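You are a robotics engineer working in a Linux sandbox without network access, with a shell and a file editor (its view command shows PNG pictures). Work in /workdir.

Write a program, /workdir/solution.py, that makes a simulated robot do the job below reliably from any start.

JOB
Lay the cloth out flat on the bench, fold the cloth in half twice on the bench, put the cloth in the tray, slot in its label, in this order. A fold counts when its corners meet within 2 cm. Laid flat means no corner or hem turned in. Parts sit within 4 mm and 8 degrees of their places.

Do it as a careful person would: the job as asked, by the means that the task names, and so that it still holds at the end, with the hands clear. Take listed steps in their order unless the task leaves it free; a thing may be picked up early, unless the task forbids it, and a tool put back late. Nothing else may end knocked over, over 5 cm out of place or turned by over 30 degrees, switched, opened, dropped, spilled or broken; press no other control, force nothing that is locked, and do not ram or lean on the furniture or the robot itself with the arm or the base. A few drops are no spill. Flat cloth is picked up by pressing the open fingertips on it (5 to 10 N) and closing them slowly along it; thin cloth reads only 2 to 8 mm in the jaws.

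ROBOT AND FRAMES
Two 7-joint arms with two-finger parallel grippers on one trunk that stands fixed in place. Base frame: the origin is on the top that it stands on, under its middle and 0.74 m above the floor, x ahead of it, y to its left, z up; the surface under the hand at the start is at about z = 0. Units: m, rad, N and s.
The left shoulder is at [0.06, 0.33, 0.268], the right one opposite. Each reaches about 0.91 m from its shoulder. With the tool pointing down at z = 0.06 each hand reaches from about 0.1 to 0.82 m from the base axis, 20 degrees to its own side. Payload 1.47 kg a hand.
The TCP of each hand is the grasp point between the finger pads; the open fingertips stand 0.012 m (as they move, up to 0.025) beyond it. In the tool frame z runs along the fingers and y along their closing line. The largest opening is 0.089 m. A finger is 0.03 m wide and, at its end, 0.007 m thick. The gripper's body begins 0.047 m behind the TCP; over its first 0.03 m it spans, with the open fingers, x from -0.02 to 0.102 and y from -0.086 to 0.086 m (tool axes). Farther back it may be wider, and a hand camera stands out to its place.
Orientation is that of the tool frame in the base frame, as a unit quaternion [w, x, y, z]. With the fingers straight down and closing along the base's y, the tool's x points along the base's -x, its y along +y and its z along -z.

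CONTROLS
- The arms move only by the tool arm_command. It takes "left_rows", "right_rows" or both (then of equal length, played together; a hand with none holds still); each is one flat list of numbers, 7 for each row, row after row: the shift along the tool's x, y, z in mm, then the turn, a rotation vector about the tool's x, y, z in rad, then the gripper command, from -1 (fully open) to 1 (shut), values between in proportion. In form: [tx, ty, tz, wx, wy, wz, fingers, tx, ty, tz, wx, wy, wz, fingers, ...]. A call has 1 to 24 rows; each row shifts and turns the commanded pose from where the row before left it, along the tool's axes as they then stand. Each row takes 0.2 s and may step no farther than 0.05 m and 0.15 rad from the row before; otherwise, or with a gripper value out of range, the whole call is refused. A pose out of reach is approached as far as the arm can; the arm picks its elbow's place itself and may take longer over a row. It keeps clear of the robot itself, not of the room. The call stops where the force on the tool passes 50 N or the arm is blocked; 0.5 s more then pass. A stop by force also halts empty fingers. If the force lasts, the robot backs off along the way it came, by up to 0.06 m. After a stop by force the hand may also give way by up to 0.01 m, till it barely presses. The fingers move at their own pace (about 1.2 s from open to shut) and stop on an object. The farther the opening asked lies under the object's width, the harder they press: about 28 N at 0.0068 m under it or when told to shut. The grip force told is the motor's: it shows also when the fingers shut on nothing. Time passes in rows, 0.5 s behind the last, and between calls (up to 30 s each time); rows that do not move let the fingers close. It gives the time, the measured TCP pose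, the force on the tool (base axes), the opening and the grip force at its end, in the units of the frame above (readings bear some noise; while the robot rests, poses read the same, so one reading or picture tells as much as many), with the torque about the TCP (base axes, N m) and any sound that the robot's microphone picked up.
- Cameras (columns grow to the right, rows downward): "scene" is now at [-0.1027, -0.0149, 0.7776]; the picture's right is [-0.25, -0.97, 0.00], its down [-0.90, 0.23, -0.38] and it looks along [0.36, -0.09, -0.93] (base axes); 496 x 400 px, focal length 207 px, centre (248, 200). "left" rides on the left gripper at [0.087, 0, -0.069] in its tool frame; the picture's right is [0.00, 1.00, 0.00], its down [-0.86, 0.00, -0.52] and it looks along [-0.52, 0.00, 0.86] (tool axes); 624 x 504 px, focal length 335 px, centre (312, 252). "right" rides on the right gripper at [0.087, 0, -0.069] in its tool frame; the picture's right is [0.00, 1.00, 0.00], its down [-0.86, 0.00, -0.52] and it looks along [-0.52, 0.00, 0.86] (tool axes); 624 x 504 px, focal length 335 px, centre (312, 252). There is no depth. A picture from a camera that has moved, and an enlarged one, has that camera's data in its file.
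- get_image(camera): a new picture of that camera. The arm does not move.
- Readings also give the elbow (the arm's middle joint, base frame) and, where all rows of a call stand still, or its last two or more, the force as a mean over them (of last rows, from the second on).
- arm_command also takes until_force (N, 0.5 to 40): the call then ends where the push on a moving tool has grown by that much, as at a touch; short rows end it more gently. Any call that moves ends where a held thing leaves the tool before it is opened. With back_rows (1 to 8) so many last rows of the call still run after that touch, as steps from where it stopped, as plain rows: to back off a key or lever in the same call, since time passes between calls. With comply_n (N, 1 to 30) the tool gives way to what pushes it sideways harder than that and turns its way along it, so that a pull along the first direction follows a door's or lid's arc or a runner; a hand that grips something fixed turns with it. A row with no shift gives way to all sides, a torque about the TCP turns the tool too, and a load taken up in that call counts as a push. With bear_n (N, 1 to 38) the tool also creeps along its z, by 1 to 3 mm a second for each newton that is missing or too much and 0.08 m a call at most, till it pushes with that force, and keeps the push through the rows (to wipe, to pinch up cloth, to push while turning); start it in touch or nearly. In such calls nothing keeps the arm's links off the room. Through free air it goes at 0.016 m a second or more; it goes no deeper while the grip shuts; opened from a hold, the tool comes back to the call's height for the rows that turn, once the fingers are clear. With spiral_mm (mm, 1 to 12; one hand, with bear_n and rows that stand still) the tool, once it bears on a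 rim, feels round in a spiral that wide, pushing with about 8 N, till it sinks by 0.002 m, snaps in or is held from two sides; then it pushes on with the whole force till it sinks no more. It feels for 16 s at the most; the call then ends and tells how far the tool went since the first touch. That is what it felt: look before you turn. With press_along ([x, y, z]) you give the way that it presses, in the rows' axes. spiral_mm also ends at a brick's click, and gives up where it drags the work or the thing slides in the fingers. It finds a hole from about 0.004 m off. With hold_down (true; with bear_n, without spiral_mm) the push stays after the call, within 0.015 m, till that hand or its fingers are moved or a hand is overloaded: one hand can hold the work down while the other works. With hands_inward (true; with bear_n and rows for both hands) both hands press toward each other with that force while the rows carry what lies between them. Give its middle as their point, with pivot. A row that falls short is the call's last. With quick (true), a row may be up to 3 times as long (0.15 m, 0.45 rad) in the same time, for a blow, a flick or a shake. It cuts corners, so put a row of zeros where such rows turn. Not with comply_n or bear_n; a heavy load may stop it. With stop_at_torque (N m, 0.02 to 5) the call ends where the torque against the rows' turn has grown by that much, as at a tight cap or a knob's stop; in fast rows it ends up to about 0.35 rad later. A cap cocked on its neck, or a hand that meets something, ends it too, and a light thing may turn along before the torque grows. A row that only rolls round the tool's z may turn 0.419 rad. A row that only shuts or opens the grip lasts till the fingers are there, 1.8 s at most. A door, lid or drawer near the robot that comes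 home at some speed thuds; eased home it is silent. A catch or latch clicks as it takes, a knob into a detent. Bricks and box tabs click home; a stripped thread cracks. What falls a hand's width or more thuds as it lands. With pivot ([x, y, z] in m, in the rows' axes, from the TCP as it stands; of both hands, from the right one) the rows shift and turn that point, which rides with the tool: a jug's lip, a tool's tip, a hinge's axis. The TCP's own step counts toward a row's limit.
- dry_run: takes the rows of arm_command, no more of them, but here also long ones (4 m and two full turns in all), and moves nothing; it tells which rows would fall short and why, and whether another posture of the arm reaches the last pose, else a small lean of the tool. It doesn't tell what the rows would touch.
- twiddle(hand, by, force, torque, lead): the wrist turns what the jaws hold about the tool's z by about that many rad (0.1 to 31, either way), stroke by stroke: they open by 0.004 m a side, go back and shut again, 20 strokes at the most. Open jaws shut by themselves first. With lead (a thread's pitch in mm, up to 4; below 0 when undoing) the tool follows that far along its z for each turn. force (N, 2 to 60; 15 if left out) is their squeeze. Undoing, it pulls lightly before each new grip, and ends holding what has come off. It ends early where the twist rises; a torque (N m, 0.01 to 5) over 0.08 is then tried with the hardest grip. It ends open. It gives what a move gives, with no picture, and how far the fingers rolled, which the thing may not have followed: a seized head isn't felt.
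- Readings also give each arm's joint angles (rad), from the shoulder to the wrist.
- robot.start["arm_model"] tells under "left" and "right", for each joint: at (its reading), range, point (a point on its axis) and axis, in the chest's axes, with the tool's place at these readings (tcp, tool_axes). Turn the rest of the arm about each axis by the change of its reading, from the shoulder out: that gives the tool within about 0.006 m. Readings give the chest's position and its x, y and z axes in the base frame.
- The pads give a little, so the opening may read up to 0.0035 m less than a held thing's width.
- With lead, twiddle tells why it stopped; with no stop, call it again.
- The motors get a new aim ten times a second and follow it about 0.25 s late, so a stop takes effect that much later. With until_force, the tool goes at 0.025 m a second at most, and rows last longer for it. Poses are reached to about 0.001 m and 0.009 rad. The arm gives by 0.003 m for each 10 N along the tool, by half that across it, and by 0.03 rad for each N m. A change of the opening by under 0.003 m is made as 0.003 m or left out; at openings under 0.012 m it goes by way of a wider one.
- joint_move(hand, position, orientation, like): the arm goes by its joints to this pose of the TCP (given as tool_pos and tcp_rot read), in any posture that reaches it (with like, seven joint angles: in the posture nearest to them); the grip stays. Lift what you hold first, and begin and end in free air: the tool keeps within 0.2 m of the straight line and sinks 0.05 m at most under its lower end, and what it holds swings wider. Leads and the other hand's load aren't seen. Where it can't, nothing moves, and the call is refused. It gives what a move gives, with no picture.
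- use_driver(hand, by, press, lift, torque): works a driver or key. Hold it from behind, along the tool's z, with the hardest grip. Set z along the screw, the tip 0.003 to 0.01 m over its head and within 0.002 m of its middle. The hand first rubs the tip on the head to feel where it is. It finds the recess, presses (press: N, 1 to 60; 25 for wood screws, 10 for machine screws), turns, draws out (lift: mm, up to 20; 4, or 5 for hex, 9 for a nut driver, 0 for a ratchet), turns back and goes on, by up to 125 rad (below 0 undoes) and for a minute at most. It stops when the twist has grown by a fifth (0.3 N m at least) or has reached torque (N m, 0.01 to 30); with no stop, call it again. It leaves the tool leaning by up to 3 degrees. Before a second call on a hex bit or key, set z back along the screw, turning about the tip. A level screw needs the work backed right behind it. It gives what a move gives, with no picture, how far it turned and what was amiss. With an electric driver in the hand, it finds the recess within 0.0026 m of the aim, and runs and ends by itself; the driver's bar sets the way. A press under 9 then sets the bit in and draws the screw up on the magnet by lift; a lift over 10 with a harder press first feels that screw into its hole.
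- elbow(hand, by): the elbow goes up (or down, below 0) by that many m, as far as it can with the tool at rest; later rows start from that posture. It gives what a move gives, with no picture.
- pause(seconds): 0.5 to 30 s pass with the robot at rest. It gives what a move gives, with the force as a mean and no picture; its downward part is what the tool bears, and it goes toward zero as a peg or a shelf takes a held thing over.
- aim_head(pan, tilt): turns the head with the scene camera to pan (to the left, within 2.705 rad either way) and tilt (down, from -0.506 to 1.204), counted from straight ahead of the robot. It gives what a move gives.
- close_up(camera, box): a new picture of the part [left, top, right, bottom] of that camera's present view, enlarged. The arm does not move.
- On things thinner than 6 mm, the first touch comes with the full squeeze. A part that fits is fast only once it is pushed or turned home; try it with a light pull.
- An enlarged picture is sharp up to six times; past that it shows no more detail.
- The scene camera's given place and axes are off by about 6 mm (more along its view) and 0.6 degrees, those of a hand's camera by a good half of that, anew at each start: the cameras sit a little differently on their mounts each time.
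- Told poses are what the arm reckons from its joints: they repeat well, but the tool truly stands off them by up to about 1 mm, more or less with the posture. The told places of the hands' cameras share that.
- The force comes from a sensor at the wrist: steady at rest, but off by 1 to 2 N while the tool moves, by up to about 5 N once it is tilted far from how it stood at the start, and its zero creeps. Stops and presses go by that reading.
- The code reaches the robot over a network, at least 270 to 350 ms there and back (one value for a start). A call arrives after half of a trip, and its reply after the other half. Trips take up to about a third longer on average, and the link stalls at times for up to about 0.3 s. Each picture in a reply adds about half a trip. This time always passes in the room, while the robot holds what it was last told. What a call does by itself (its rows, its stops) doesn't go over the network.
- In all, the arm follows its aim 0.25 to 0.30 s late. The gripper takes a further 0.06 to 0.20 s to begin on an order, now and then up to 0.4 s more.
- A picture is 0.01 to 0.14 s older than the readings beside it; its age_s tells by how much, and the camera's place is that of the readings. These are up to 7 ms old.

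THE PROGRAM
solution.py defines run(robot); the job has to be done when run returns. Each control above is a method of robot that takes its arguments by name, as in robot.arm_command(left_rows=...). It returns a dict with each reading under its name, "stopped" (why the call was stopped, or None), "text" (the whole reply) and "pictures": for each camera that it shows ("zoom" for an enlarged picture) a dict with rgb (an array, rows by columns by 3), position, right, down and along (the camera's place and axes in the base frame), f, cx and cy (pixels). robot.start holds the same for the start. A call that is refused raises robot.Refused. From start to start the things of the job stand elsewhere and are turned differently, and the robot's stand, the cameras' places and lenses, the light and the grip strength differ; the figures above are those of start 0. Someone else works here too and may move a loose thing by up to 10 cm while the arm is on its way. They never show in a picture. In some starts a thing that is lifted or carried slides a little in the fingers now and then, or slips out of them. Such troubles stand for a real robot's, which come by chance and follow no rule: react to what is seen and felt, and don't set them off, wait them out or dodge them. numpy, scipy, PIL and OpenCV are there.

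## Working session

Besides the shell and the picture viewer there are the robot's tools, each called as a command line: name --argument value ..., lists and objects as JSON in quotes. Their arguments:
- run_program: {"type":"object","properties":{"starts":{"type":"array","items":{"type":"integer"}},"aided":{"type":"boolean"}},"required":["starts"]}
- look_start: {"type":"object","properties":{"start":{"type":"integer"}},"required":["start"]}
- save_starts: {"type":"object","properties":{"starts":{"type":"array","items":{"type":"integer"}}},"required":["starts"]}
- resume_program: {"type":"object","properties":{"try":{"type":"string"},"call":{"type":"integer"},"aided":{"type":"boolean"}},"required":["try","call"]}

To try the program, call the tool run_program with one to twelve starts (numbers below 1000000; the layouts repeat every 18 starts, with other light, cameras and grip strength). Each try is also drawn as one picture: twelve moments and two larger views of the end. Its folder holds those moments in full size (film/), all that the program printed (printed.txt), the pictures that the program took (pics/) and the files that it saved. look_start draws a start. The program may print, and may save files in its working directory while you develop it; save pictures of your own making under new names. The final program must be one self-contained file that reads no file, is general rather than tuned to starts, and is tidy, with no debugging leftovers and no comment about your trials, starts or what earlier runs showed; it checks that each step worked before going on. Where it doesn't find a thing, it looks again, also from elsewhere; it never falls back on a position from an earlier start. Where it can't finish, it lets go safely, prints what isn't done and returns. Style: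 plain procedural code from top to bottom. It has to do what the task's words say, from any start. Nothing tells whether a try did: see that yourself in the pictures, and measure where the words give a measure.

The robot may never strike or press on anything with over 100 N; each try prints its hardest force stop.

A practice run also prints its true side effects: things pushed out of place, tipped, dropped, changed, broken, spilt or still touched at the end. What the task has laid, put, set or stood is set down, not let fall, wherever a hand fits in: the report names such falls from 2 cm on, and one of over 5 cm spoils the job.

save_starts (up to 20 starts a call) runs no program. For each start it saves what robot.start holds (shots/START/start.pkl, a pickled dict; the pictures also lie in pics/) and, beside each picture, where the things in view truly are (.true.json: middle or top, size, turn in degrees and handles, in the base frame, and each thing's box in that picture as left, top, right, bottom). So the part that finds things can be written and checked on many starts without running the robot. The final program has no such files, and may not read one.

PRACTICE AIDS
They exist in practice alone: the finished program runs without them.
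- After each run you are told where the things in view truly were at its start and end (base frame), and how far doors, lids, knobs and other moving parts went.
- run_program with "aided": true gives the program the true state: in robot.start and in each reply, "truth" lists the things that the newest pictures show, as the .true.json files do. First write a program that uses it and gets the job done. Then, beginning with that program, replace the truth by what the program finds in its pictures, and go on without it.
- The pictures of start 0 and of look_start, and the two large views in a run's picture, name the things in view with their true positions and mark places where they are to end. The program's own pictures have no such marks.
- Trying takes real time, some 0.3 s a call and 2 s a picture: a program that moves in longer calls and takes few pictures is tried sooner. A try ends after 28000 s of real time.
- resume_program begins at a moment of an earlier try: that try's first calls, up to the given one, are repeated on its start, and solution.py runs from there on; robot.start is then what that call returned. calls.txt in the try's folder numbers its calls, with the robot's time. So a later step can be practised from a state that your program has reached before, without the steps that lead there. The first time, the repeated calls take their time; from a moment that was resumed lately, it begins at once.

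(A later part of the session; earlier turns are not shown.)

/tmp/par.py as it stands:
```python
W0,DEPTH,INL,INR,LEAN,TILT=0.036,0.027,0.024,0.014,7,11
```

View /workdir/pics/m.png

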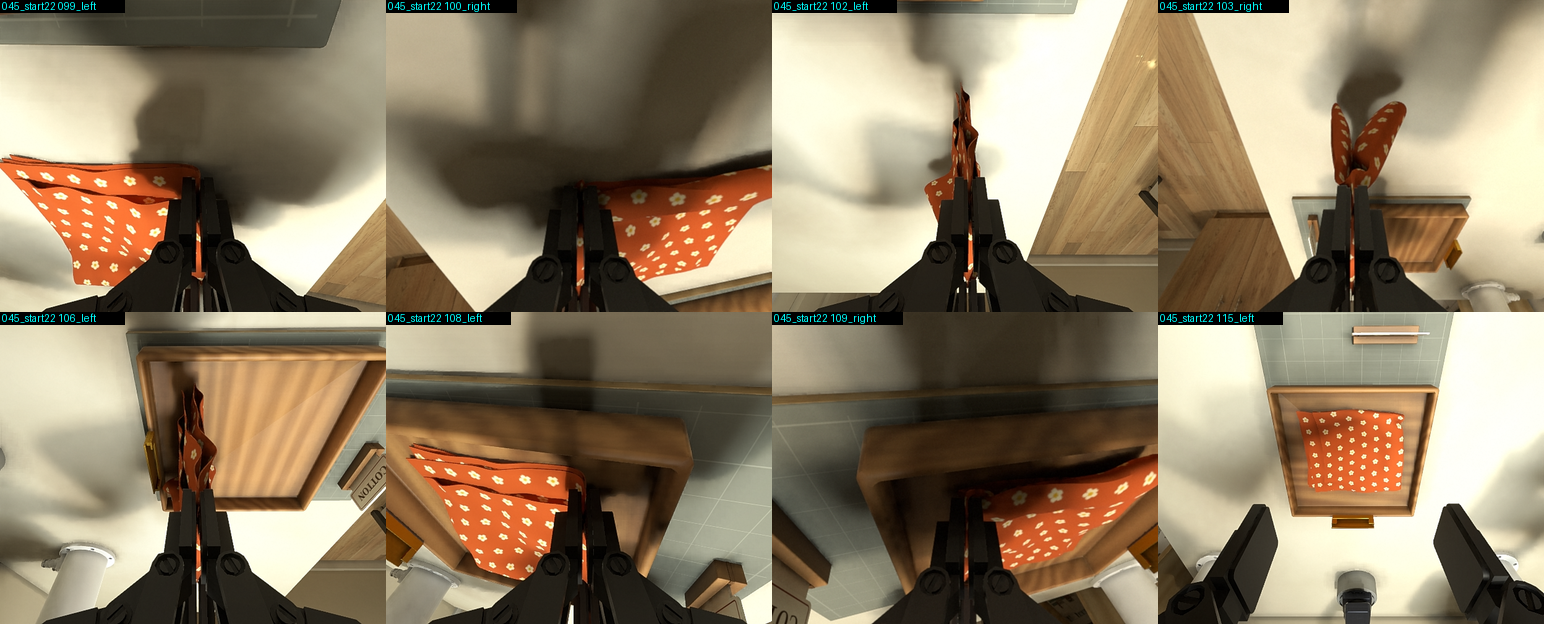

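```bash
cd /workdir/src; ls -la; cat mk.sh pp.sh; cat a_base.py
```

```text
total 84
drwxr-xr-x 2 agent agent 4096 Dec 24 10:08 .
drwxr-xr-x 8 agent agent 4096 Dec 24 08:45 ..
-rw-r--r-- 1 agent agent 7562 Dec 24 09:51 a_base.py
-rw-r--r-- 1 agent agent 7141 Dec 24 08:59 b_see.py
-rw-r--r-- 1 agent agent 1982 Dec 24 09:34 c_find.py
-rw-r--r-- 1 agent agent 7437 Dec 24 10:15 d_cloth.py
-rw-r--r-- 1 agent agent 2514 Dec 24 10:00 dbg.py
-rwxr-xr-x 1 agent agent  142 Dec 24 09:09 mk.sh
-rw-r--r-- 1 agent agent  765 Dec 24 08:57 off.py
-rwxr-xr-x 1 agent agent   96 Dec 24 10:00 pp.sh
-rw-r--r-- 1 agent agent  283 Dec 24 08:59 t_all.py
-rw-r--r-- 1 agent agent  546 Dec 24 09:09 t_begin.py
-rw-r--r-- 1 agent agent 1668 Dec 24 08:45 t_flat.py
-rw-r--r-- 1 agent agent 1439 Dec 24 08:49 t_lab1.py
-rw-r--r-- 1 agent agent 1677 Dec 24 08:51 t_lab2.py
-rw-r--r-- 1 agent agent 1355 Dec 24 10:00 t_p.py
-rw-r--r-- 1 agent agent 2204 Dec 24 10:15 t_t.py
-rw-r--r-- 1 agent agent  176 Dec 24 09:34 t_x.py
#!/bin/bash
cd /workdir/src; cat a_base.py b_see.py c_find.py d_cloth.py $(ls e_label.py 2>/dev/null) dbg.py t_begin.py "$@" > ../solution.py
#!/bin/bash
# pp.sh main.py 'PARAMS'
echo "$2" > /tmp/par.py; /workdir/src/mk.sh /tmp/par.py $1
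"""Lay a cloth flat, fold it twice, put it in the tray and slot in the tray's label."""
import cv2
import numpy as np
from scipy import ndimage
from scipy.optimize import least_squares
from scipy.spatial import ConvexHull
from scipy.spatial.transform import Rotation

BOTH = ("left", "right")
SIDE = {"left": 1.0, "right": -1.0}
OPEN = 0.089            # widest opening of the jaws
CLOTH = 0.28            # length of the cloth's sides
TIPS = 0.026            # height of the TCP over the surface that the fingertips touch

# The hand's camera, and edges of the open finger (two ends in mm, points on it), in the tool frame.
CAMERA_PLACE = np.array([0.0866, 0.0, -0.0691])
CAMERA_AXES = np.array([[0.0, 1.0, 0.0], [-0.8559, 0.0, -0.5171], [-0.5171, 0.0, 0.8559]]).T
FINGER_EDGES = (((15, 46.6, 9.9), (15, 50.6, 9.9), 5), ((15, 51.6, 8), (15, 51.6, -4), 12),
                ((9, 44.4, 10.5), (-8, 44.4, 10.5), 14), ((-15, 44.4, 4.5), (-15, 44.4, -17.5), 18))

# Shapes as boxes (along, across, heights): the tray with its label holder, and the label's stand.
TRAY = (((-0.112, 0.112), (-0.112, 0.112), (0.009, 0.039)), ((-0.112, -0.1045), (-0.037, 0.037), (0.039, 0.063)))
STAND = (((-0.010, 0.010), (-0.037, 0.037), (0.009, 0.023)),)

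state = {}              # the robot, its newest readings, and what has been found so far


class Trouble(Exception):
    """A step has failed in a way that the step itself cannot mend."""


# ---------------------------------------------------------------- geometry

def unit(v):
    return np.asarray(v, float) / np.linalg.norm(v)


def heading(v):
    return float(np.degrees(np.arctan2(v[1], v[0])))


def axes(angle):
    """The level direction at this heading, and the one to its left."""
    c, s = np.cos(np.radians(angle)), np.sin(np.radians(angle))
    return np.array([c, s]), np.array([-s, c])


def wrap(angle, period=360.0):
    return (angle + period / 2) % period - period / 2


def at(point, z):
    return np.array([point[0], point[1], z], float)


def down(side, lean=0.0, roll=0.0):
    """Fingers down, camera towards heading `side`, wrist leaning `lean` degrees towards the camera."""
    turn = Rotation.from_euler("ZYX", [side, lean, roll], degrees=True).as_matrix()
    return turn @ np.diag([1.0, -1.0, -1.0])


# ---------------------------------------------------------------- the arms

def call(control, **args):
    reply = getattr(state["robot"], control)(**args)
    state["now"].update(reply)
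    return reply


def pose(hand):
    w, x, y, z = state["now"][hand + "_tcp_rot"]
    return np.array(state["now"][hand + "_tool_pos"], float), Rotation.from_quat([x, y, z, w]).as_matrix()


def width(hand):
    return state["now"][hand + "_grip_width"]


def play(paths, **options):
    """Run lists of (place, turn, opening), one for each hand. Gives why it stopped, or None."""
    rows = {}
    for hand, path in paths.items():
        place, turn = pose(hand)
        rows[hand] = []
        for p, r, opening in path:
            rows[hand].append([*(turn.T @ (p - place) * 1000), *Rotation.from_matrix(turn.T @ r).as_rotvec(),
                               np.clip(1 - 2 * opening / OPEN, -1, 1)])
            place, turn = p, r
        state["opening"][hand] = path[-1][2]
    for first in range(0, len(rows[hand]), 24):
        args = {h + "_rows": np.ravel(rows[h][first:first + 24]).tolist() for h in rows}
        stopped = call("arm_command", **args, **options)["stopped"]
        if stopped and "until_force" not in options: dbg("STOP", stopped)  #DBG
        if stopped:
            return stopped
    return None


def route(stops, step, swing=0.13):
    """Straight lines through stops, each a dict of hand: (place, turn) or (place, turn, opening)."""
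    last = {hand: (*pose(hand), state["opening"][hand]) for hand in stops[0]}
    paths = {hand: [] for hand in last}
    for stop in stops:
        spin = {h: Rotation.from_matrix(last[h][1].T @ stop[h][1]).as_rotvec() for h in last}
        count = int(max(max(np.linalg.norm(stop[h][0] - last[h][0]) / step, np.linalg.norm(spin[h]) / swing)
                        for h in last)) + 1
        for hand, (place, turn, opening) in last.items():
            goal = (*stop[hand], opening)[:3]
            for share in np.arange(1, count + 1) / count:
                paths[hand].append((place + (goal[0] - place) * share,
                                    turn @ Rotation.from_rotvec(spin[hand] * share).as_matrix(), goal[2]))
            last[hand] = goal
    return paths


def move(*stops, step=0.04):
    """Move through the stops; it is trouble if a hand is stopped or falls far short."""
    stopped = play(route(stops, step))
    for hand, goal in stops[-1].items():
        if np.linalg.norm(pose(hand)[0] - goal[0]) > 0.008: dbg("short", hand, goal[0], pose(hand)[0] - goal[0])  #DBG
        if stopped or np.linalg.norm(pose(hand)[0] - goal[0]) > 0.025:
            raise Trouble("the %s hand did not get there (%s)" % (hand, stopped or "out of reach"))


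def rise(hands, z, step=0.03):
    move({h: (at(pose(h)[0], max(z, pose(h)[0][2])), pose(h)[1]) for h in hands}, step=step)


def set_jaws(hands, opening):
    play({h: [(*pose(h), opening)] for h in hands})


def shoulder(hand):
    start = state["robot"].start
    return np.add(start["arm_model"][hand]["point"][0], start["chest position"])


def posture(hand, place, turn):
    """Joint angles for a pose with the elbow straight up, and how far they miss it."""
    start = state["robot"].start
    arm = start["arm_model"][hand]

    def miss(angles):
        spin, shift = np.eye(3), np.array(start["chest position"], float)
        for axis, point, change in zip(arm["axis"], np.array(arm["point"]), angles - arm["at"]):
            joint = Rotation.from_rotvec(unit(axis) * change).as_matrix()
            spin, shift = spin @ joint, shift + spin @ (point - joint @ point)
        error = Rotation.from_matrix(np.array(arm["tool_axes"]) @ spin.T @ turn).as_rotvec()
        return np.r_[spin @ arm["tcp"] + shift - place, 0.1 * error, 0.005 * angles[2]]

    way, sense = heading(place - shoulder(hand)), np.sign(arm["axis"][0][2])
    guess = [sense * np.radians(way), 0.2, 0, 1.8, 0, 1.0, -sense * np.radians(wrap(heading(turn[:, 0]) - way))]
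    fit = least_squares(miss, guess)
    return fit.x, np.abs(fit.fun[:6]).max()


def swing_to(hand, place, turn):
    """Go by the joints, through free air, and arrive with the elbow straight up."""
    x, y, z, w = Rotation.from_matrix(turn).as_quat().tolist()
    reply = call("joint_move", hand=hand, position=np.asarray(place, float).tolist(), orientation=[w, x, y, z],
                 like=posture(hand, place, turn)[0].tolist())
    if reply["stopped"]:
        raise Trouble("the %s arm was stopped (%s)" % (hand, reply["stopped"]))


def touch(hand, floor):
    """Lower a hand till it meets something; it is trouble if it meets nothing."""
    place, turn = pose(hand)
    if not play(route([{hand: (at(place, floor + TIPS - 0.012), turn)}], 0.003), until_force=3):
        raise Trouble("the %s hand felt nothing under it" % hand)


def drag(hand, stops, step=0.018):
    """Press on the cloth and slide it through stops of (point, degrees turned in all)."""
    place, turn = pose(hand)
    paths = route([{hand: (place, turn)}] * 3 + [
        {hand: (at(point, place[2]), Rotation.from_euler("z", angle, degrees=True).as_matrix() @ turn)}
        for point, angle in stops], step, 0.1)
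    if play(paths, bear_n=4):
        raise Trouble("the %s hand was stopped as it slid the cloth" % hand)
```

```bash
cd /workdir/src; cat b_see.py c_find.py
```

```text
# ---------------------------------------------------------------- pictures

def prepare(picture, camera):
    """A picture with its colours as floats and its camera's axes as the columns of a matrix."""
    return {"camera": camera, "rgb": np.asarray(picture["rgb"], np.float32), "f": picture["f"],
            "centre": np.array([picture["cx"], picture["cy"]], float), "eye": np.array(picture["position"], float),
            "frame": np.array([picture["right"], picture["down"], picture["along"]], float).T}


def snap(camera):
    view = prepare(call("get_image", camera=camera)["pictures"][camera], camera)
    if camera in BOTH and width(camera) > OPEN - 0.0005 and state["misfit"][camera] > 0.35:
        calibrate(view)
    return view


def mounted(view):
    """Place and axes of a view's camera, with what is known of its mount's error."""
    error = state["mount"][view["camera"]]
    return view["eye"] + view["frame"] @ error[:3], view["frame"] @ Rotation.from_rotvec(error[3:]).as_matrix()


def project(view, points):
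    eye, frame = mounted(view)
    local = (np.asarray(points, float) - eye) @ frame
    return view["centre"] + view["f"] * local[..., :2] / np.maximum(local[..., 2:], 1e-3)


def on_plane(view, pixels, z):
    eye, frame = mounted(view)
    slope = (np.asarray(pixels, float) - view["centre"]) / view["f"]
    ray = slope @ frame[:, :2].T + frame[:, 2]
    return (eye + ray * (z - eye[2]) / np.minimum(ray[..., 2:], -1e-3))[..., :2]


def sample(image, pixels):
    return ndimage.map_coordinates(image, [pixels[..., 1], pixels[..., 0]], order=1, mode="nearest")


def calibrate(view):
    """Find how a hand's camera truly sits on its mount, from the outline of the open fingers."""
    hand = view["camera"]
    grey = cv2.GaussianBlur(cv2.resize(view["rgb"][..., 0], None, fx=3, fy=3, interpolation=cv2.INTER_CUBIC), (0, 0), 1.5)
    window, white = np.ones((19, 19), np.uint8), np.percentile(grey, 80)
    light, dark = cv2.dilate(grey, window), cv2.erode(grey, window)
    finger = np.where((light > 0.4 * white) & (dark < 0.3 * white), grey < (light + dark) / 2, grey < 0.3 * white)
    inside, outside = (cv2.distanceTransform(m.astype(np.uint8), cv2.DIST_L2, 0) for m in (finger, ~finger))
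    distance = cv2.GaussianBlur(np.where(finger, 0.5 - inside, outside - 0.5), (0, 0), 0.8)
    edges = np.concatenate([np.linspace(*edge) for edge in FINGER_EDGES]) / 1000
    edges = np.r_[edges, edges * [1, -1, 1]]
    in_tool = dict(view, eye=CAMERA_PLACE, frame=CAMERA_AXES)
    spread, before = np.array([0.004] * 3 + [0.002, 0.003, 0.006]), state["mount"][hand]

    def miss(error):
        state["mount"][hand] = error
        return np.r_[sample(distance, 3 * project(in_tool, edges) + 1), 0.75 * error / spread]

    fit = least_squares(miss, before, x_scale=spread, loss="soft_l1")
    misfit = float(np.sqrt(np.mean(fit.fun[:-6] ** 2)))
    state["mount"][hand] = fit.x if misfit < state["misfit"][hand] else before
    state["misfit"][hand] = min(misfit, state["misfit"][hand])
    dbg("calibrate", hand, (fit.x * 1000).round(1), "%.2f" % misfit)  #DBG


def tint(view, other):
    """How much redder each pixel is than the pale bench: log of red over green (1) or over blue (2)."""
    colour = cv2.GaussianBlur(view["rgb"], (0, 0), 0.7) + 4
    ratio = np.log(colour[..., 0] / colour[..., other])
    return ratio - np.median(ratio[colour[..., 1] >= np.percentile(colour[..., 1], 75)])


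def rims(mask):
    return [rim[:, 0] for rim in cv2.findContours(mask.astype(np.uint8), cv2.RETR_EXTERNAL, cv2.CHAIN_APPROX_NONE)[0]]


def is_whole(view, rim):
    return rim.min() > 2 and (rim.max(0) < np.array(view["rgb"].shape[1::-1]) - 3).all()


def cloth_outline(view, z=0.002):
    """Outline of the cloth at height z, and whether the picture holds all of it; None if there is none."""
    red = tint(view, 1)
    count, labels = cv2.connectedComponents((red > 0.52).astype(np.uint8))
    votes = np.bincount(labels[red > 0.68], minlength=count)
    if votes.max() < 40:
        return None, False
    rim = max(rims(labels == votes.argmax()), key=len)
    return on_plane(view, rim, z), is_whole(view, rim)


def corner(outline, u, v):
    """The corner of an outline that points along u + v."""
    a, b = outline @ u, outline @ v
    tip = np.argmax(a + b)
    near = np.hypot(a - a[tip], b - b[tip]) < 0.018
    return a[near].max() * u + b[near].max() * v


def corners(outline, ahead=0.0):
    """Far right, far left, near left and near right corner, with far about the heading `ahead`."""
    angle = cv2.minAreaRect((outline * 1000).astype(np.float32))[2]
    u, v = axes(ahead + wrap(angle - ahead, 90))
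    return np.array([corner(outline, u * s, v * t) for s, t in ((1, -1), (1, 1), (-1, 1), (-1, -1))])


def sides(quad):
    """Lengths of the far, left, near and right side."""
    return np.linalg.norm(np.roll(quad, -1, 0) - quad, axis=1)


def area(outline):
    return cv2.contourArea((outline * 1000).astype(np.float32)) / 1e6


def off_outline(view, rim, boxes, spot):
    """Distance in pixels of each point of a rim from the outline of boxes that stand at (x, y, heading)."""
    u, v = axes(spot[2])
    gaps = []
    for along, across, heights in boxes:
        tips = project(view, [at(spot[:2] + a * u + b * v, z) for a in along for b in across for z in heights])
        planes = ConvexHull(tips).equations
        gaps.append((rim @ planes[:, :2].T + planes[:, 2]).max(1))
    return np.min(gaps, 0) + 0.5


def find_wooden(view, boxes, turns, near=(0.4, 0.0), within=0.7):
    """Where a wooden thing of this shape stands in a view, as (x, y, heading); None if it is not seen."""
    along, across, heights = boxes[0]
    size, best = np.sort([np.ptp(along), np.ptp(across)]), (0.55, None)
    bridge = np.ones((2 * int(0.003 * view["f"] / view["eye"][2]) + 1,) * 2, np.uint8)
    for rim in rims(cv2.morphologyEx((tint(view, 2) > 0.25).astype(np.uint8), cv2.MORPH_CLOSE, bridge)):
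        middle, extent, angle = cv2.minAreaRect((on_plane(view, rim, heights[1]) * 1000).astype(np.float32))
        middle, unlike = np.divide(middle, 1000), np.abs(np.sort(extent) / 1000 - 1.1 * size) > 0.12 * size + 0.008
        if unlike.any() or not is_whole(view, rim) or np.linalg.norm(middle - near) > within:
            continue
        for quarter in range(turns):
            guess = [*middle, angle + 90 * quarter]
            fit = least_squares(lambda spot: off_outline(view, rim, boxes, spot), guess, loss="cauchy",
                                x_scale=[0.001, 0.001, 1.0])
            score = np.mean(np.abs(fit.fun) < 1.2 + 0.0006 * view["f"] / view["eye"][2])
            if score > best[0]:
                best = score, fit.x
    dbg("find", view["camera"], len(boxes), "%.2f" % best[0], best[1])  #DBG
    return best[1]


def overlook(hand, point, z, side=0.0):
    """A pose at height z, within easy reach, from which the hand's camera has this point in free view."""
    base = shoulder(hand)[:2]
    out = point[:2] + axes(side)[0] * (0.42 * z - 0.058) - base
    return at(base + unit(out) * np.clip(np.linalg.norm(out), 0.33, 0.62), z), down(side)


# ---------------------------------------------------------------- finding things

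def park_left():
    """The left hand waits over the tray, out of the right hand's way."""
    move({"left": (*overlook("left", state["tray"][:2] + [0.03, 0], 0.25), OPEN)})


def find_tray():
    """Find the tray with the scene camera, or else from the left hand, and then look at it from above."""
    view = prepare(state["robot"].start["pictures"]["scene"], "scene")
    tray = find_wooden(view, TRAY, 4)
    here = pose("left")[0][:2]
    for point in ([] if tray is None else [tray[:2] + [0.03, 0]]) + [here, here + [0, 0.12], here - [0, 0.15]]:
        swing_to("left", *overlook("left", point, 0.25))
        tray = find_wooden(snap("left"), TRAY, 4)
        if tray is not None:
            state["tray"] = tray
            return
    raise Trouble("the tray was not found")


def see_cloth(guess, z=0.33):
    """The whole outline of the cloth, seen from the right hand, which looks around if it has to."""
    others = [guess + shift for shift in ([0, 0.2], [0, -0.2], [0.1, 0.4], [0.15, 0])]
    for _ in range(7):
        move({"right": (*overlook("right", guess, z), OPEN)})
        outline, whole = cloth_outline(snap("right"))
        if whole:
            dbg("seen", mm(corners(outline)), mm(sides(corners(outline))), "%.4f" % area(outline))  #DBG
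            return outline
        if outline is not None:
            guess, z = (outline.min(0) + outline.max(0)) / 2, min(z + 0.05, 0.38)
        elif others:
            guess, z = others.pop(0), 0.33
    raise Trouble("the cloth was not found")


def find_cloth():
    seen = [cloth_outline(prepare(picture, camera))[0] for camera, picture in state["robot"].start["pictures"].items()]
    points = np.concatenate([outline for outline in seen if outline is not None] or [[pose("right")[0][:2]]])
    guess = (points.min(0) + points.max(0)) / 2
    swing_to("right", *overlook("right", guess, 0.33))
    return see_cloth(guess)
```

```bash
cd /workdir/src; cat d_cloth.py dbg.py t_begin.py t_all.py t_p.py t_t.py
```

```text
# ---------------------------------------------------------------- the cloth

def work_place():
    """The middle of the free bench beside the tray, where both hands reach."""
    return np.array([0.39, min(state["tray"][1] - 0.32, 0.0)])


def pair(middle, z, ahead, half, side=0.0, lean=0.0, tilt=0.0):
    """Both hands abreast, facing the heading `ahead`, their cameras turned outward by `side` degrees."""
    return {h: (at(middle + SIDE[h] * half * axes(ahead)[1], z), down(ahead + SIDE[h] * side, lean, SIDE[h] * tilt))
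            for h in BOTH}


def with_jaws(stop, opening):
    return {hand: (*goal, opening) for hand, goal in stop.items()}


def pinch(opening):
    """Press both hands on the cloth and close them along it. Gives half the distance between them."""
    for hand in BOTH:
        touch(hand, 0.0)
    steps = [opening] + list(np.linspace(opening, 0.012, 2 + int(opening / 0.015))) + [0.0] * 3
    play({h: [(*pose(h), w) for w in steps] for h in BOTH}, bear_n=7)
    return np.linalg.norm((pose("left")[0] - pose("right")[0])[:2]) / 2


def is_flat(outline):
    lengths = sides(corners(outline))
    return area(outline) > 0.96 * CLOTH ** 2 and lengths.min() > 0.955 * CLOTH


def lay_flat(outline):
    """Press on the edge that lies open and draw the cloth along by it, which pulls its pleats out."""
    quad = corners(outline)
    edge = heading(quad[1] - quad[2])
    grip = (quad[1] + quad[2]) / 2 - 0.025 * axes(edge)[1]
    move({"right": (at(grip, 0.12), down(-30), 0.0)}, {"right": (at(grip, 0.055), down(-30))})
    touch("right", 0.0)
    x, y = work_place()
    drag("right", [([x + 0.02, grip[1] + 0.04], -edge / 2), ([x + 0.03, grip[1] + 0.14], -edge), ([x, y + 0.12], -edge)])
    rise(["right"], 0.10)
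    return see_cloth(work_place())


def far_corners(guesses, ahead):
    """Each hand looks at the far corner of the cloth on its side."""
    u, v = axes(ahead)
    found = {}
    for hand in BOTH:
        outline = cloth_outline(snap(hand))[0]
        found[hand] = corner(outline, u, SIDE[hand] * v)
    dbg("far corners", mm(found["right"]), mm(found["left"]))  #DBG
    return found


def over_corners(found, z, inward):
    ahead = heading(found["left"] - found["right"]) - 90
    middle = (found["left"] + found["right"]) / 2 - 0.005 * axes(ahead)[0]
    return pair(middle, z, ahead, np.linalg.norm(found["left"] - found["right"]) / 2 - inward)


def first_fold(outline):
    """Hang the cloth by two corners, lay its lower half down, and bring the corners onto the other two."""
    quad = corners(outline)
    found, ahead = {"right": quad[0], "left": quad[1]}, heading(quad[1] - quad[0]) - 90
    move({"right": with_jaws(over_corners(found, 0.12, 0.024), 0.03)["right"]})
    move(with_jaws(over_corners(found, 0.09, 0.024), 0.03))
    found = far_corners(found, ahead)
    move(over_corners(found, 0.036, 0.024), step=0.02)
    half = pinch(0.03) + 0.0015
    middle = (pose("left")[0] + pose("right")[0])[:2] / 2
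    top = work_place() + [0.07, 0.0]
    turned = -58 * top[1]
    u = axes(turned)[0]
    move(pair(middle, 0.06, ahead, half), pair(top, 0.32, turned, half), step=0.025)
    dpull("lifted")  #DBG
    move(*[pair(top - back * u, z, turned, half) for back, z in ((0.02, 0.29), (0.185, 0.135), (0.165, 0.105))], step=0.015)
    for short in (0.07, 0.03, 0.0):
        found = far_corners(found, turned)
        ahead = heading(found["left"] - found["right"]) - 90 + 0.8
        u, v = axes(ahead)
        middle = (found["left"] + found["right"]) / 2 - (short + 0.010) * u - 0.003 * v
        move(pair(middle, TIPS + max(0.01, 0.004 + 0.7 * short), ahead, half), step=0.012)
    dpull("over"); strip("over")  #DBG
    move(pair(middle, 0.029, ahead, half - 0.004), step=0.005)
    play({h: [(*pose(h), 0.0)] * 4 for h in BOTH}, bear_n=3)
    play({h: [(pose(h)[0] + at(SIDE[h] * v, 0) * 0.011 * k, pose(h)[1], 0.03 * k) for k in (0.25, 0.5, 0.75, 1)]
          for h in BOTH}, bear_n=3)
    rise(BOTH, 0.08, 0.015)
    snap("left"); snap("right"); strip("fold 1")  #DBG
    park_left()
    return see_cloth(middle - 0.07 * u, 0.28), ahead


def turn_strip(outline, ahead):
    """Press on the middle of the folded strip and turn it till it points ahead."""
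    quad = corners(outline, ahead)
    middle, ahead = quad.mean(0), heading(quad[1] - quad[0]) - 90
    move({"right": (at(middle, 0.10), down(ahead), 0.07)}, {"right": (at(middle, 0.04), down(ahead))})
    touch("right", -0.005)
    goal = work_place() + [0.02, 0.06]
    drag("right", [(middle + [0.02, 0], 90 - ahead), (goal, 90 - ahead)], 0.015)
    rise(["right"], 0.10)
    return see_cloth(goal, 0.28)


def approach(middle, ahead, half, opening):
    """Bring both hands, cameras outward, close over a line across the cloth."""
    move({"right": (*pair(middle, 0.10, ahead, half + 0.03, 90, 12)["right"], opening)})
    move(with_jaws(pair(middle, 0.10, ahead, half, 90, 12), opening))
    snap("left"); snap("right")  #DBG
    move(pair(middle, 0.042, ahead, half, 90, 12), step=0.02)


def second_fold(outline):
    """Lift the strip by its middle, so that its ends hang together, and lay it down."""
    strip("turned")  #DBG
    quad = corners(outline)
    ahead = heading(quad[1] - quad[2])
    u, v = axes(ahead)
    across = (quad[1] + quad[2] - quad[0] - quad[3]) @ v / 2
    middle = (quad[1] + quad[2]) / 2 - across / 2 * v - 0.003 * u
    approach(middle, ahead, across / 2 - 0.016, 0.06)
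    half = pinch(0.06) + 0.001
    dpull("pinched")  #DBG
    top = middle - 0.07 * u
    move(pair(middle, 0.05, ahead, half, 90, 12), pair(middle, 0.16, ahead, half, 90, 12), pair(top, 0.17, ahead, half, 90, 12), step=0.015)
    snap("left"); snap("right"); rel("hang"); dpull("hang")  #DBG
    move(*[pair(top + forth * u, z, ahead, half, 90, 12)
           for forth, z in ((0.02, 0.15), (0.07, 0.13), (0.13, 0.085), (0.18, 0.04), (0.19, 0.035))], step=0.012)
    play({h: [(*pose(h), 0.04)] * 3 for h in BOTH})
    rise(BOTH, 0.10, 0.015)
    snap("left"); snap("right"); rel("fold 2")  #DBG
    park_left()
    return see_cloth(middle + 0.06 * u, 0.2)


def put_in_tray(outline):
    """Pinch the packet by its folded edge, carry it hanging, and lay it down on the tray's floor."""
    quad = corners(outline)
    ahead = heading(quad[1] - quad[0]) - 90
    middle = (quad[0] + quad[1]) / 2 - 0.021 * axes(ahead)[0]
    approach(middle, ahead, sides(quad)[0] / 2 - 0.024, 0.05)
    half = pinch(0.05) + 0.001
    tray, facing = state["tray"][:2], wrap(state["tray"][2], 90)
    u = axes(facing)[0]
    lean = 12 if np.linalg.norm(tray - shoulder("right")[:2]) < 0.65 else 25
    move(pair(middle, 0.05, ahead, half, 90, 12), pair(middle - 0.06 * axes(ahead)[0], 0.20, ahead, half, 90, 12), step=0.015)
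    snap("left"); snap("right"); rel("hang"); dpull("hang")  #DBG
    move(pair(tray - 0.085 * u, 0.20, facing, half, 90, lean), step=0.025)
    snap("left"); snap("right"); rel("over tray"); dpull("over")  #DBG
    move(*[pair(tray + forth * u, z, facing, half, 90, lean)
           for forth, z in ((-0.085, 0.17), (-0.075, 0.155), (-0.04, 0.137), (0.01, 0.095), (0.055, 0.055), (0.06, 0.05))], step=0.012)
    snap("left"); snap("right"); rel("laid"); dpull("laid")  #DBG
    play({h: [(*pose(h), 0.035)] * 3 for h in BOTH})
    rise(BOTH, 0.13, 0.015)
    move({"right": (*overlook("right", work_place(), 0.2, -90), OPEN)})
    park_left()
    snap("left"); rel("in tray")  #DBG


def dbg(*a):
    np.set_printoptions(precision=4, suppress=True, linewidth=200)
    with open("log.txt", "a") as f: print("[%.0f]" % state["now"]["time"], *a, file=f)
def say(*a):
    dbg(*a); print(*a)
def truth(name="cloth"):
    t = state["now"].get("truth")
    if not t: return None
    for x in (t["things"] if isinstance(t, dict) else t):
        if x["name"] == name: return x
def mm(a):
    return (np.array(a) * 1000).round().astype(int).tolist()
def dbgt(tag):
    c = truth()
    if c:
        C = np.array(c["own_corners"]); D = np.linalg.norm(C[:, None] - C[None], axis=2)
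        others = [(mm(t["centre"]), t["yaw"]) for t in state["now"]["truth"] if t["name"] in ("tray", "label card") and "centre" in t]
        if others != state.get("others", others): dbg("OTHERS", state["others"], "->", others)
        state["others"] = others
        dbg("  TRUE", tag, "open %.2f top %.3f" % (c["lies_open"], c["top_z"]), mm(C), "sides", mm(sides(C)), "max %.0f" % (D.max() * 1000))
def dzoom(hand, view, point, w):
    u, v = project(view, point); h = w * 0.7
    H, W = view["rgb"].shape[:2]
    u = np.clip(u, w / 2 + 1, W - 1 - w / 2); v = np.clip(v, h / 2 + 1, H - 1 - h / 2)
    return prepare(call("close_up", camera=hand, box=[int(u - w / 2), int(v - h / 2), int(u + w / 2), int(v + h / 2)])["pictures"]["zoom"], hand)
def dhand(tag, hands=BOTH):
    n = state["now"]
    for h in hands: dbg("  ", tag, h, n[h + "_tool_pos"], "F", n[h + "_wrist_force"], "w", n[h + "_grip_width"], "q", n[h + "_joint angles"])
def rel(tag):
    C = np.array(truth()["own_corners"]); D = np.linalg.norm(C[:, None] - C[None], axis=2)
    say("%-10s" % tag, "mean", mm(C.mean(0)), "rel", mm(C - C.mean(0)), "pairs %.0f %.0f max %.0f top %.0f" % (D[0, 3] * 1000, D[1, 2] * 1000, D.max() * 1000, truth()["top_z"] * 1000))
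def dpull(tag):
    l, r = pose("left")[0], pose("right")[0]; d = unit(l - r); n = state["now"]
    dbg("   %s apart %.1f pull %.1f %.1f w %.1f %.1f z %.0f %.0f" % (tag, np.linalg.norm(l - r) * 1000, -np.dot(n["left_wrist_force"], d), np.dot(n["right_wrist_force"], d), width("left") * 1000, width("right") * 1000, l[2] * 1000, r[2] * 1000))
def strip(tag):
    C = np.array(truth()["own_corners"]); v = unit((C[1] + C[2] - C[0] - C[3])[:2]); u = np.array([v[1], -v[0]])
    e = lambda a, b: mm([(C[a] - C[b])[:2] @ u, (C[a] - C[b])[:2] @ v])
    say("%-10s" % tag, "top-bottom (ahead, left): right", e(0, 3), "left", e(1, 2), "len", mm(sides(C)[[0, 2]]), "top %.0f" % (truth()["top_z"] * 1000))


def begin(robot):
    state.update(robot=robot, now=dict(robot.start), opening={h: robot.start[h + "_grip_width"] for h in BOTH},
                 mount={camera: np.zeros(6) for camera in ("left", "right", "scene")}, misfit={h: 1.5 for h in BOTH})

def resume(robot):
    begin(robot)
    for h in BOTH:
        if robot.start[h + "_finger_force"] > 2: state["opening"][h] = 0.0
    y = 0.41 if truth("bench")["top"][1] > 0 else 0.01
    state["tray"] = np.array([0.38, y, 0.0])

def tquad():
    return np.array(truth()["own_corners"])[:, :2]

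def run(robot):
    begin(robot)
    find_tray()
    outline = find_cloth()
    outline = lay_flat(outline); dbg("flat?", is_flat(outline))
    outline, ahead = first_fold(outline)
    outline = turn_strip(outline, ahead)
    outline = second_fold(outline)
    put_in_tray(outline)

def run(robot):
    resume(robot)
    move({"right": (*overlook("right", work_place() + [0.02, 0.06], 0.28), OPEN)})
    outline = cloth_outline(snap("right"))[0]
    quad = corners(outline); C = tquad()
    far, near = (C[0] + C[3]) / 2, (C[1] + C[2]) / 2
    ahead = heading(far - near)
    u, v = axes(ahead)
    mid = (far + near) / 2 - SHIFT * u
    band = outline[np.abs((outline - mid) @ u) < 0.02] @ v
    left, right = band.max() - INL, band.min() + INR
    middle = mid + v * ((left + right) / 2 - mid @ v)
    approach(middle, ahead, (left - right) / 2, W0)
    for hand in BOTH:
        touch(hand, 0.0)
    steps = [W0] + list(np.linspace(W0, 0.012, ROWS)) + [0.0] * 3
    play({h: [(*pose(h), w) for w in steps] for h in BOTH}, bear_n=FORCE)
    half = np.linalg.norm((pose("left")[0] - pose("right")[0])[:2]) / 2 + 0.001
    snap("left"); snap("right"); D = tquad() - C
    say("moved", mm(D @ u), mm(D @ v), "tcp", [mm((pose(h)[0][:2] - mid) @ u) for h in BOTH], "w", [mm(width(h)) for h in BOTH], "half", mm(half))
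    move(pair(middle, 0.05, ahead, half, 90, 12), pair(middle, 0.17, ahead, half, 90, 12), step=0.015)
    snap("left"); snap("right"); C = np.array(truth()["own_corners"]); d = (C[0] + C[3] - C[1] - C[2]) / 2
    say("hang far-near: lateral", mm(d[:2] @ v), "z", mm(d[2]), "w", [mm(width(h)) for h in BOTH]); rel("hang")

def run(robot):
    resume(robot)
    outline = see_cloth(np.array(truth()["centre"][:2]), 0.2); rel("packet")
    quad = corners(outline)
    ahead = heading(quad[1] + quad[0] - quad[2] - quad[3])
    u, v = axes(ahead)
    edge = np.percentile(outline @ u, 88)
    band = outline[np.abs(outline @ u - (edge - 0.02)) < 0.012] @ v
    left, right = band.max() - INL, band.min() + INR
    middle = (edge - 0.01) * u + (left + right) / 2 * v; half = (left - right) / 2
    move({"right": (*pair(middle, 0.10, ahead, half + 0.03, 90, 12)["right"], 0.06)})
    move(with_jaws(pair(middle, 0.10, ahead, half, 90, 12), 0.06))
    spot = {}
    for h in BOTH:
        o = cloth_outline(snap(h), 0.006)[0]; p = pose(h)[0][:2]
        spot[h] = p + (((o - p)[np.abs((o - p) @ v) < 0.012] @ u).max() - DEPTH + W0 / 2 + TIPS * np.sin(np.radians(TILT))) * u
    ahead = heading(spot["left"] - spot["right"]) - 90; u, v = axes(ahead); middle = (spot["left"] + spot["right"]) / 2
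    move(with_jaws(pair(middle, 0.07, ahead, half, 90, LEAN, TILT), W0), pair(middle, 0.045, ahead, half, 90, LEAN, TILT), step=0.02)
    half = pinch(W0) + 0.001
    snap("left"); snap("right"); rel("pinched"); say([mm(width(h)) for h in BOTH], mm(half))
    tray, facing = state["tray"][:2], wrap(state["tray"][2], 90)
    lean = 12 if np.linalg.norm(tray - shoulder("right")[:2]) < 0.65 else 25
    move(pair(middle, 0.05, ahead, half, 90, LEAN), pair(middle - 0.07 * u, 0.21, ahead, half, 90, LEAN), step=0.015)
    snap("left"); snap("right"); rel("hang"); say([mm(width(h)) for h in BOTH])
    u = axes(facing)[0]
    move(pair(tray - 0.04 * u, 0.21, facing, half, 90, lean), pair(tray - 0.06 * u, 0.18, facing, half, 90, lean), step=0.02)
    snap("left"); rel("over tray")
    move(*[pair(tray + forth * u, z, facing, half, 90, lean, tilt)
           for forth, z, tilt in ((-0.05, 0.165, 0), (-0.02, 0.145, 0), (0.025, 0.10, 5), (0.07, 0.055, 15), (0.075, 0.05, 15))], step=0.012)
    snap("left"); snap("right"); rel("laid")
    play({h: [(*pose(h), 0.025)] * 3 for h in BOTH})
    rise(BOTH, 0.13, 0.015)
    move({"right": (*overlook("right", work_place(), 0.2, -90), OPEN)})
    park_left()
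    snap("left"); rel("in tray")
```

```bash
cd /workdir; ls; ls runs 2>/dev/null | tail -20; cat dev/show.sh dev/last.sh dev/mont.py
```

```text
dev
pics
runs
shots
solution.py
src
start0
030_start0
031_start0
032_start21
032_start22
033_start21
034_start22
035_start0
036_start22
037_start22
038_start22
039_start22
040_start1
040_start21
040_start22
040_start7
041_start21
042_start21
043_start21
044_start22
045_start22
#!/bin/bash
# montage of the last run's pictures (skipping the start ones)
D=${D:-$(ls -d /workdir/runs/* | tail -1)}
python3 /workdir/dev/mont.py m ${1:-3} ${2:-0.8} $(ls $D/pics/*.png | grep -v /000_ | grep "${3:-png}")
#!/bin/bash
D=${D:-$(ls -d /workdir/runs/* | tail -1)}
grep -vE "calibrate|touch|  pinch (left|right)|swing|find " $D/log.txt | cut -c1-${1:-170}
import sys,glob,os
from PIL import Image, ImageDraw
out=sys.argv[1]; cols=int(sys.argv[2]); sc=float(sys.argv[3]); files=sys.argv[4:]
ims=[Image.open(f).convert('RGB') for f in files]
w=int(max(i.width for i in ims)*sc); h=int(max(i.height for i in ims)*sc)
W=Image.new('RGB',(w*cols,h*((len(ims)+cols-1)//cols)))
for k,(i,f) in enumerate(zip(ims,files)):
    i=i.resize((int(i.width*sc),int(i.height*sc)),Image.LANCZOS)
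    d=ImageDraw.Draw(i); t='/'.join(f.split('/')[-3:]).replace('/pics/',' ').replace('.png','')
    d.rectangle([0,0,6*len(t)+4,12],fill=(0,0,0)); d.text((2,0),t,fill=(0,255,255))
    W.paste(i,((k%cols)*w,(k//cols)*h))
W.save('/workdir/pics/'+out+'.png')
```

```bash
cd /workdir; D=runs/040_start22; ls $D/pics; D=$D dev/last.sh; D=runs/040_start22 dev/show.sh 4 0.6
```

```text
000_left.json
000_left.png
000_right.json
000_right.png
000_scene.json
000_scene.png
002_left.json
002_left.png
006_right.json
006_right.png
016_right.json
016_right.png
020_left.json
020_left.png
021_right.json
021_right.png
031_left.json
031_left.png
032_right.json
032_right.png
034_left.json
034_left.png
035_right.json
035_right.png
038_left.json
038_left.png
039_right.json
039_right.png
046_left.json
046_left.png
047_right.json
047_right.png
051_right.json
051_right.png
059_right.json
059_right.png
064_left.json
064_left.png
065_right.json
065_right.png
073_left.json
073_left.png
074_right.json
074_right.png
079_left.json
079_left.png
080_right.json
080_right.png
084_right.json
084_right.png
088_left.json
088_left.png
089_right.json
089_right.png
096_left.json
096_left.png
097_right.json
097_right.pnggrep: runs/040_start22/log.txt: No such file or directory
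```

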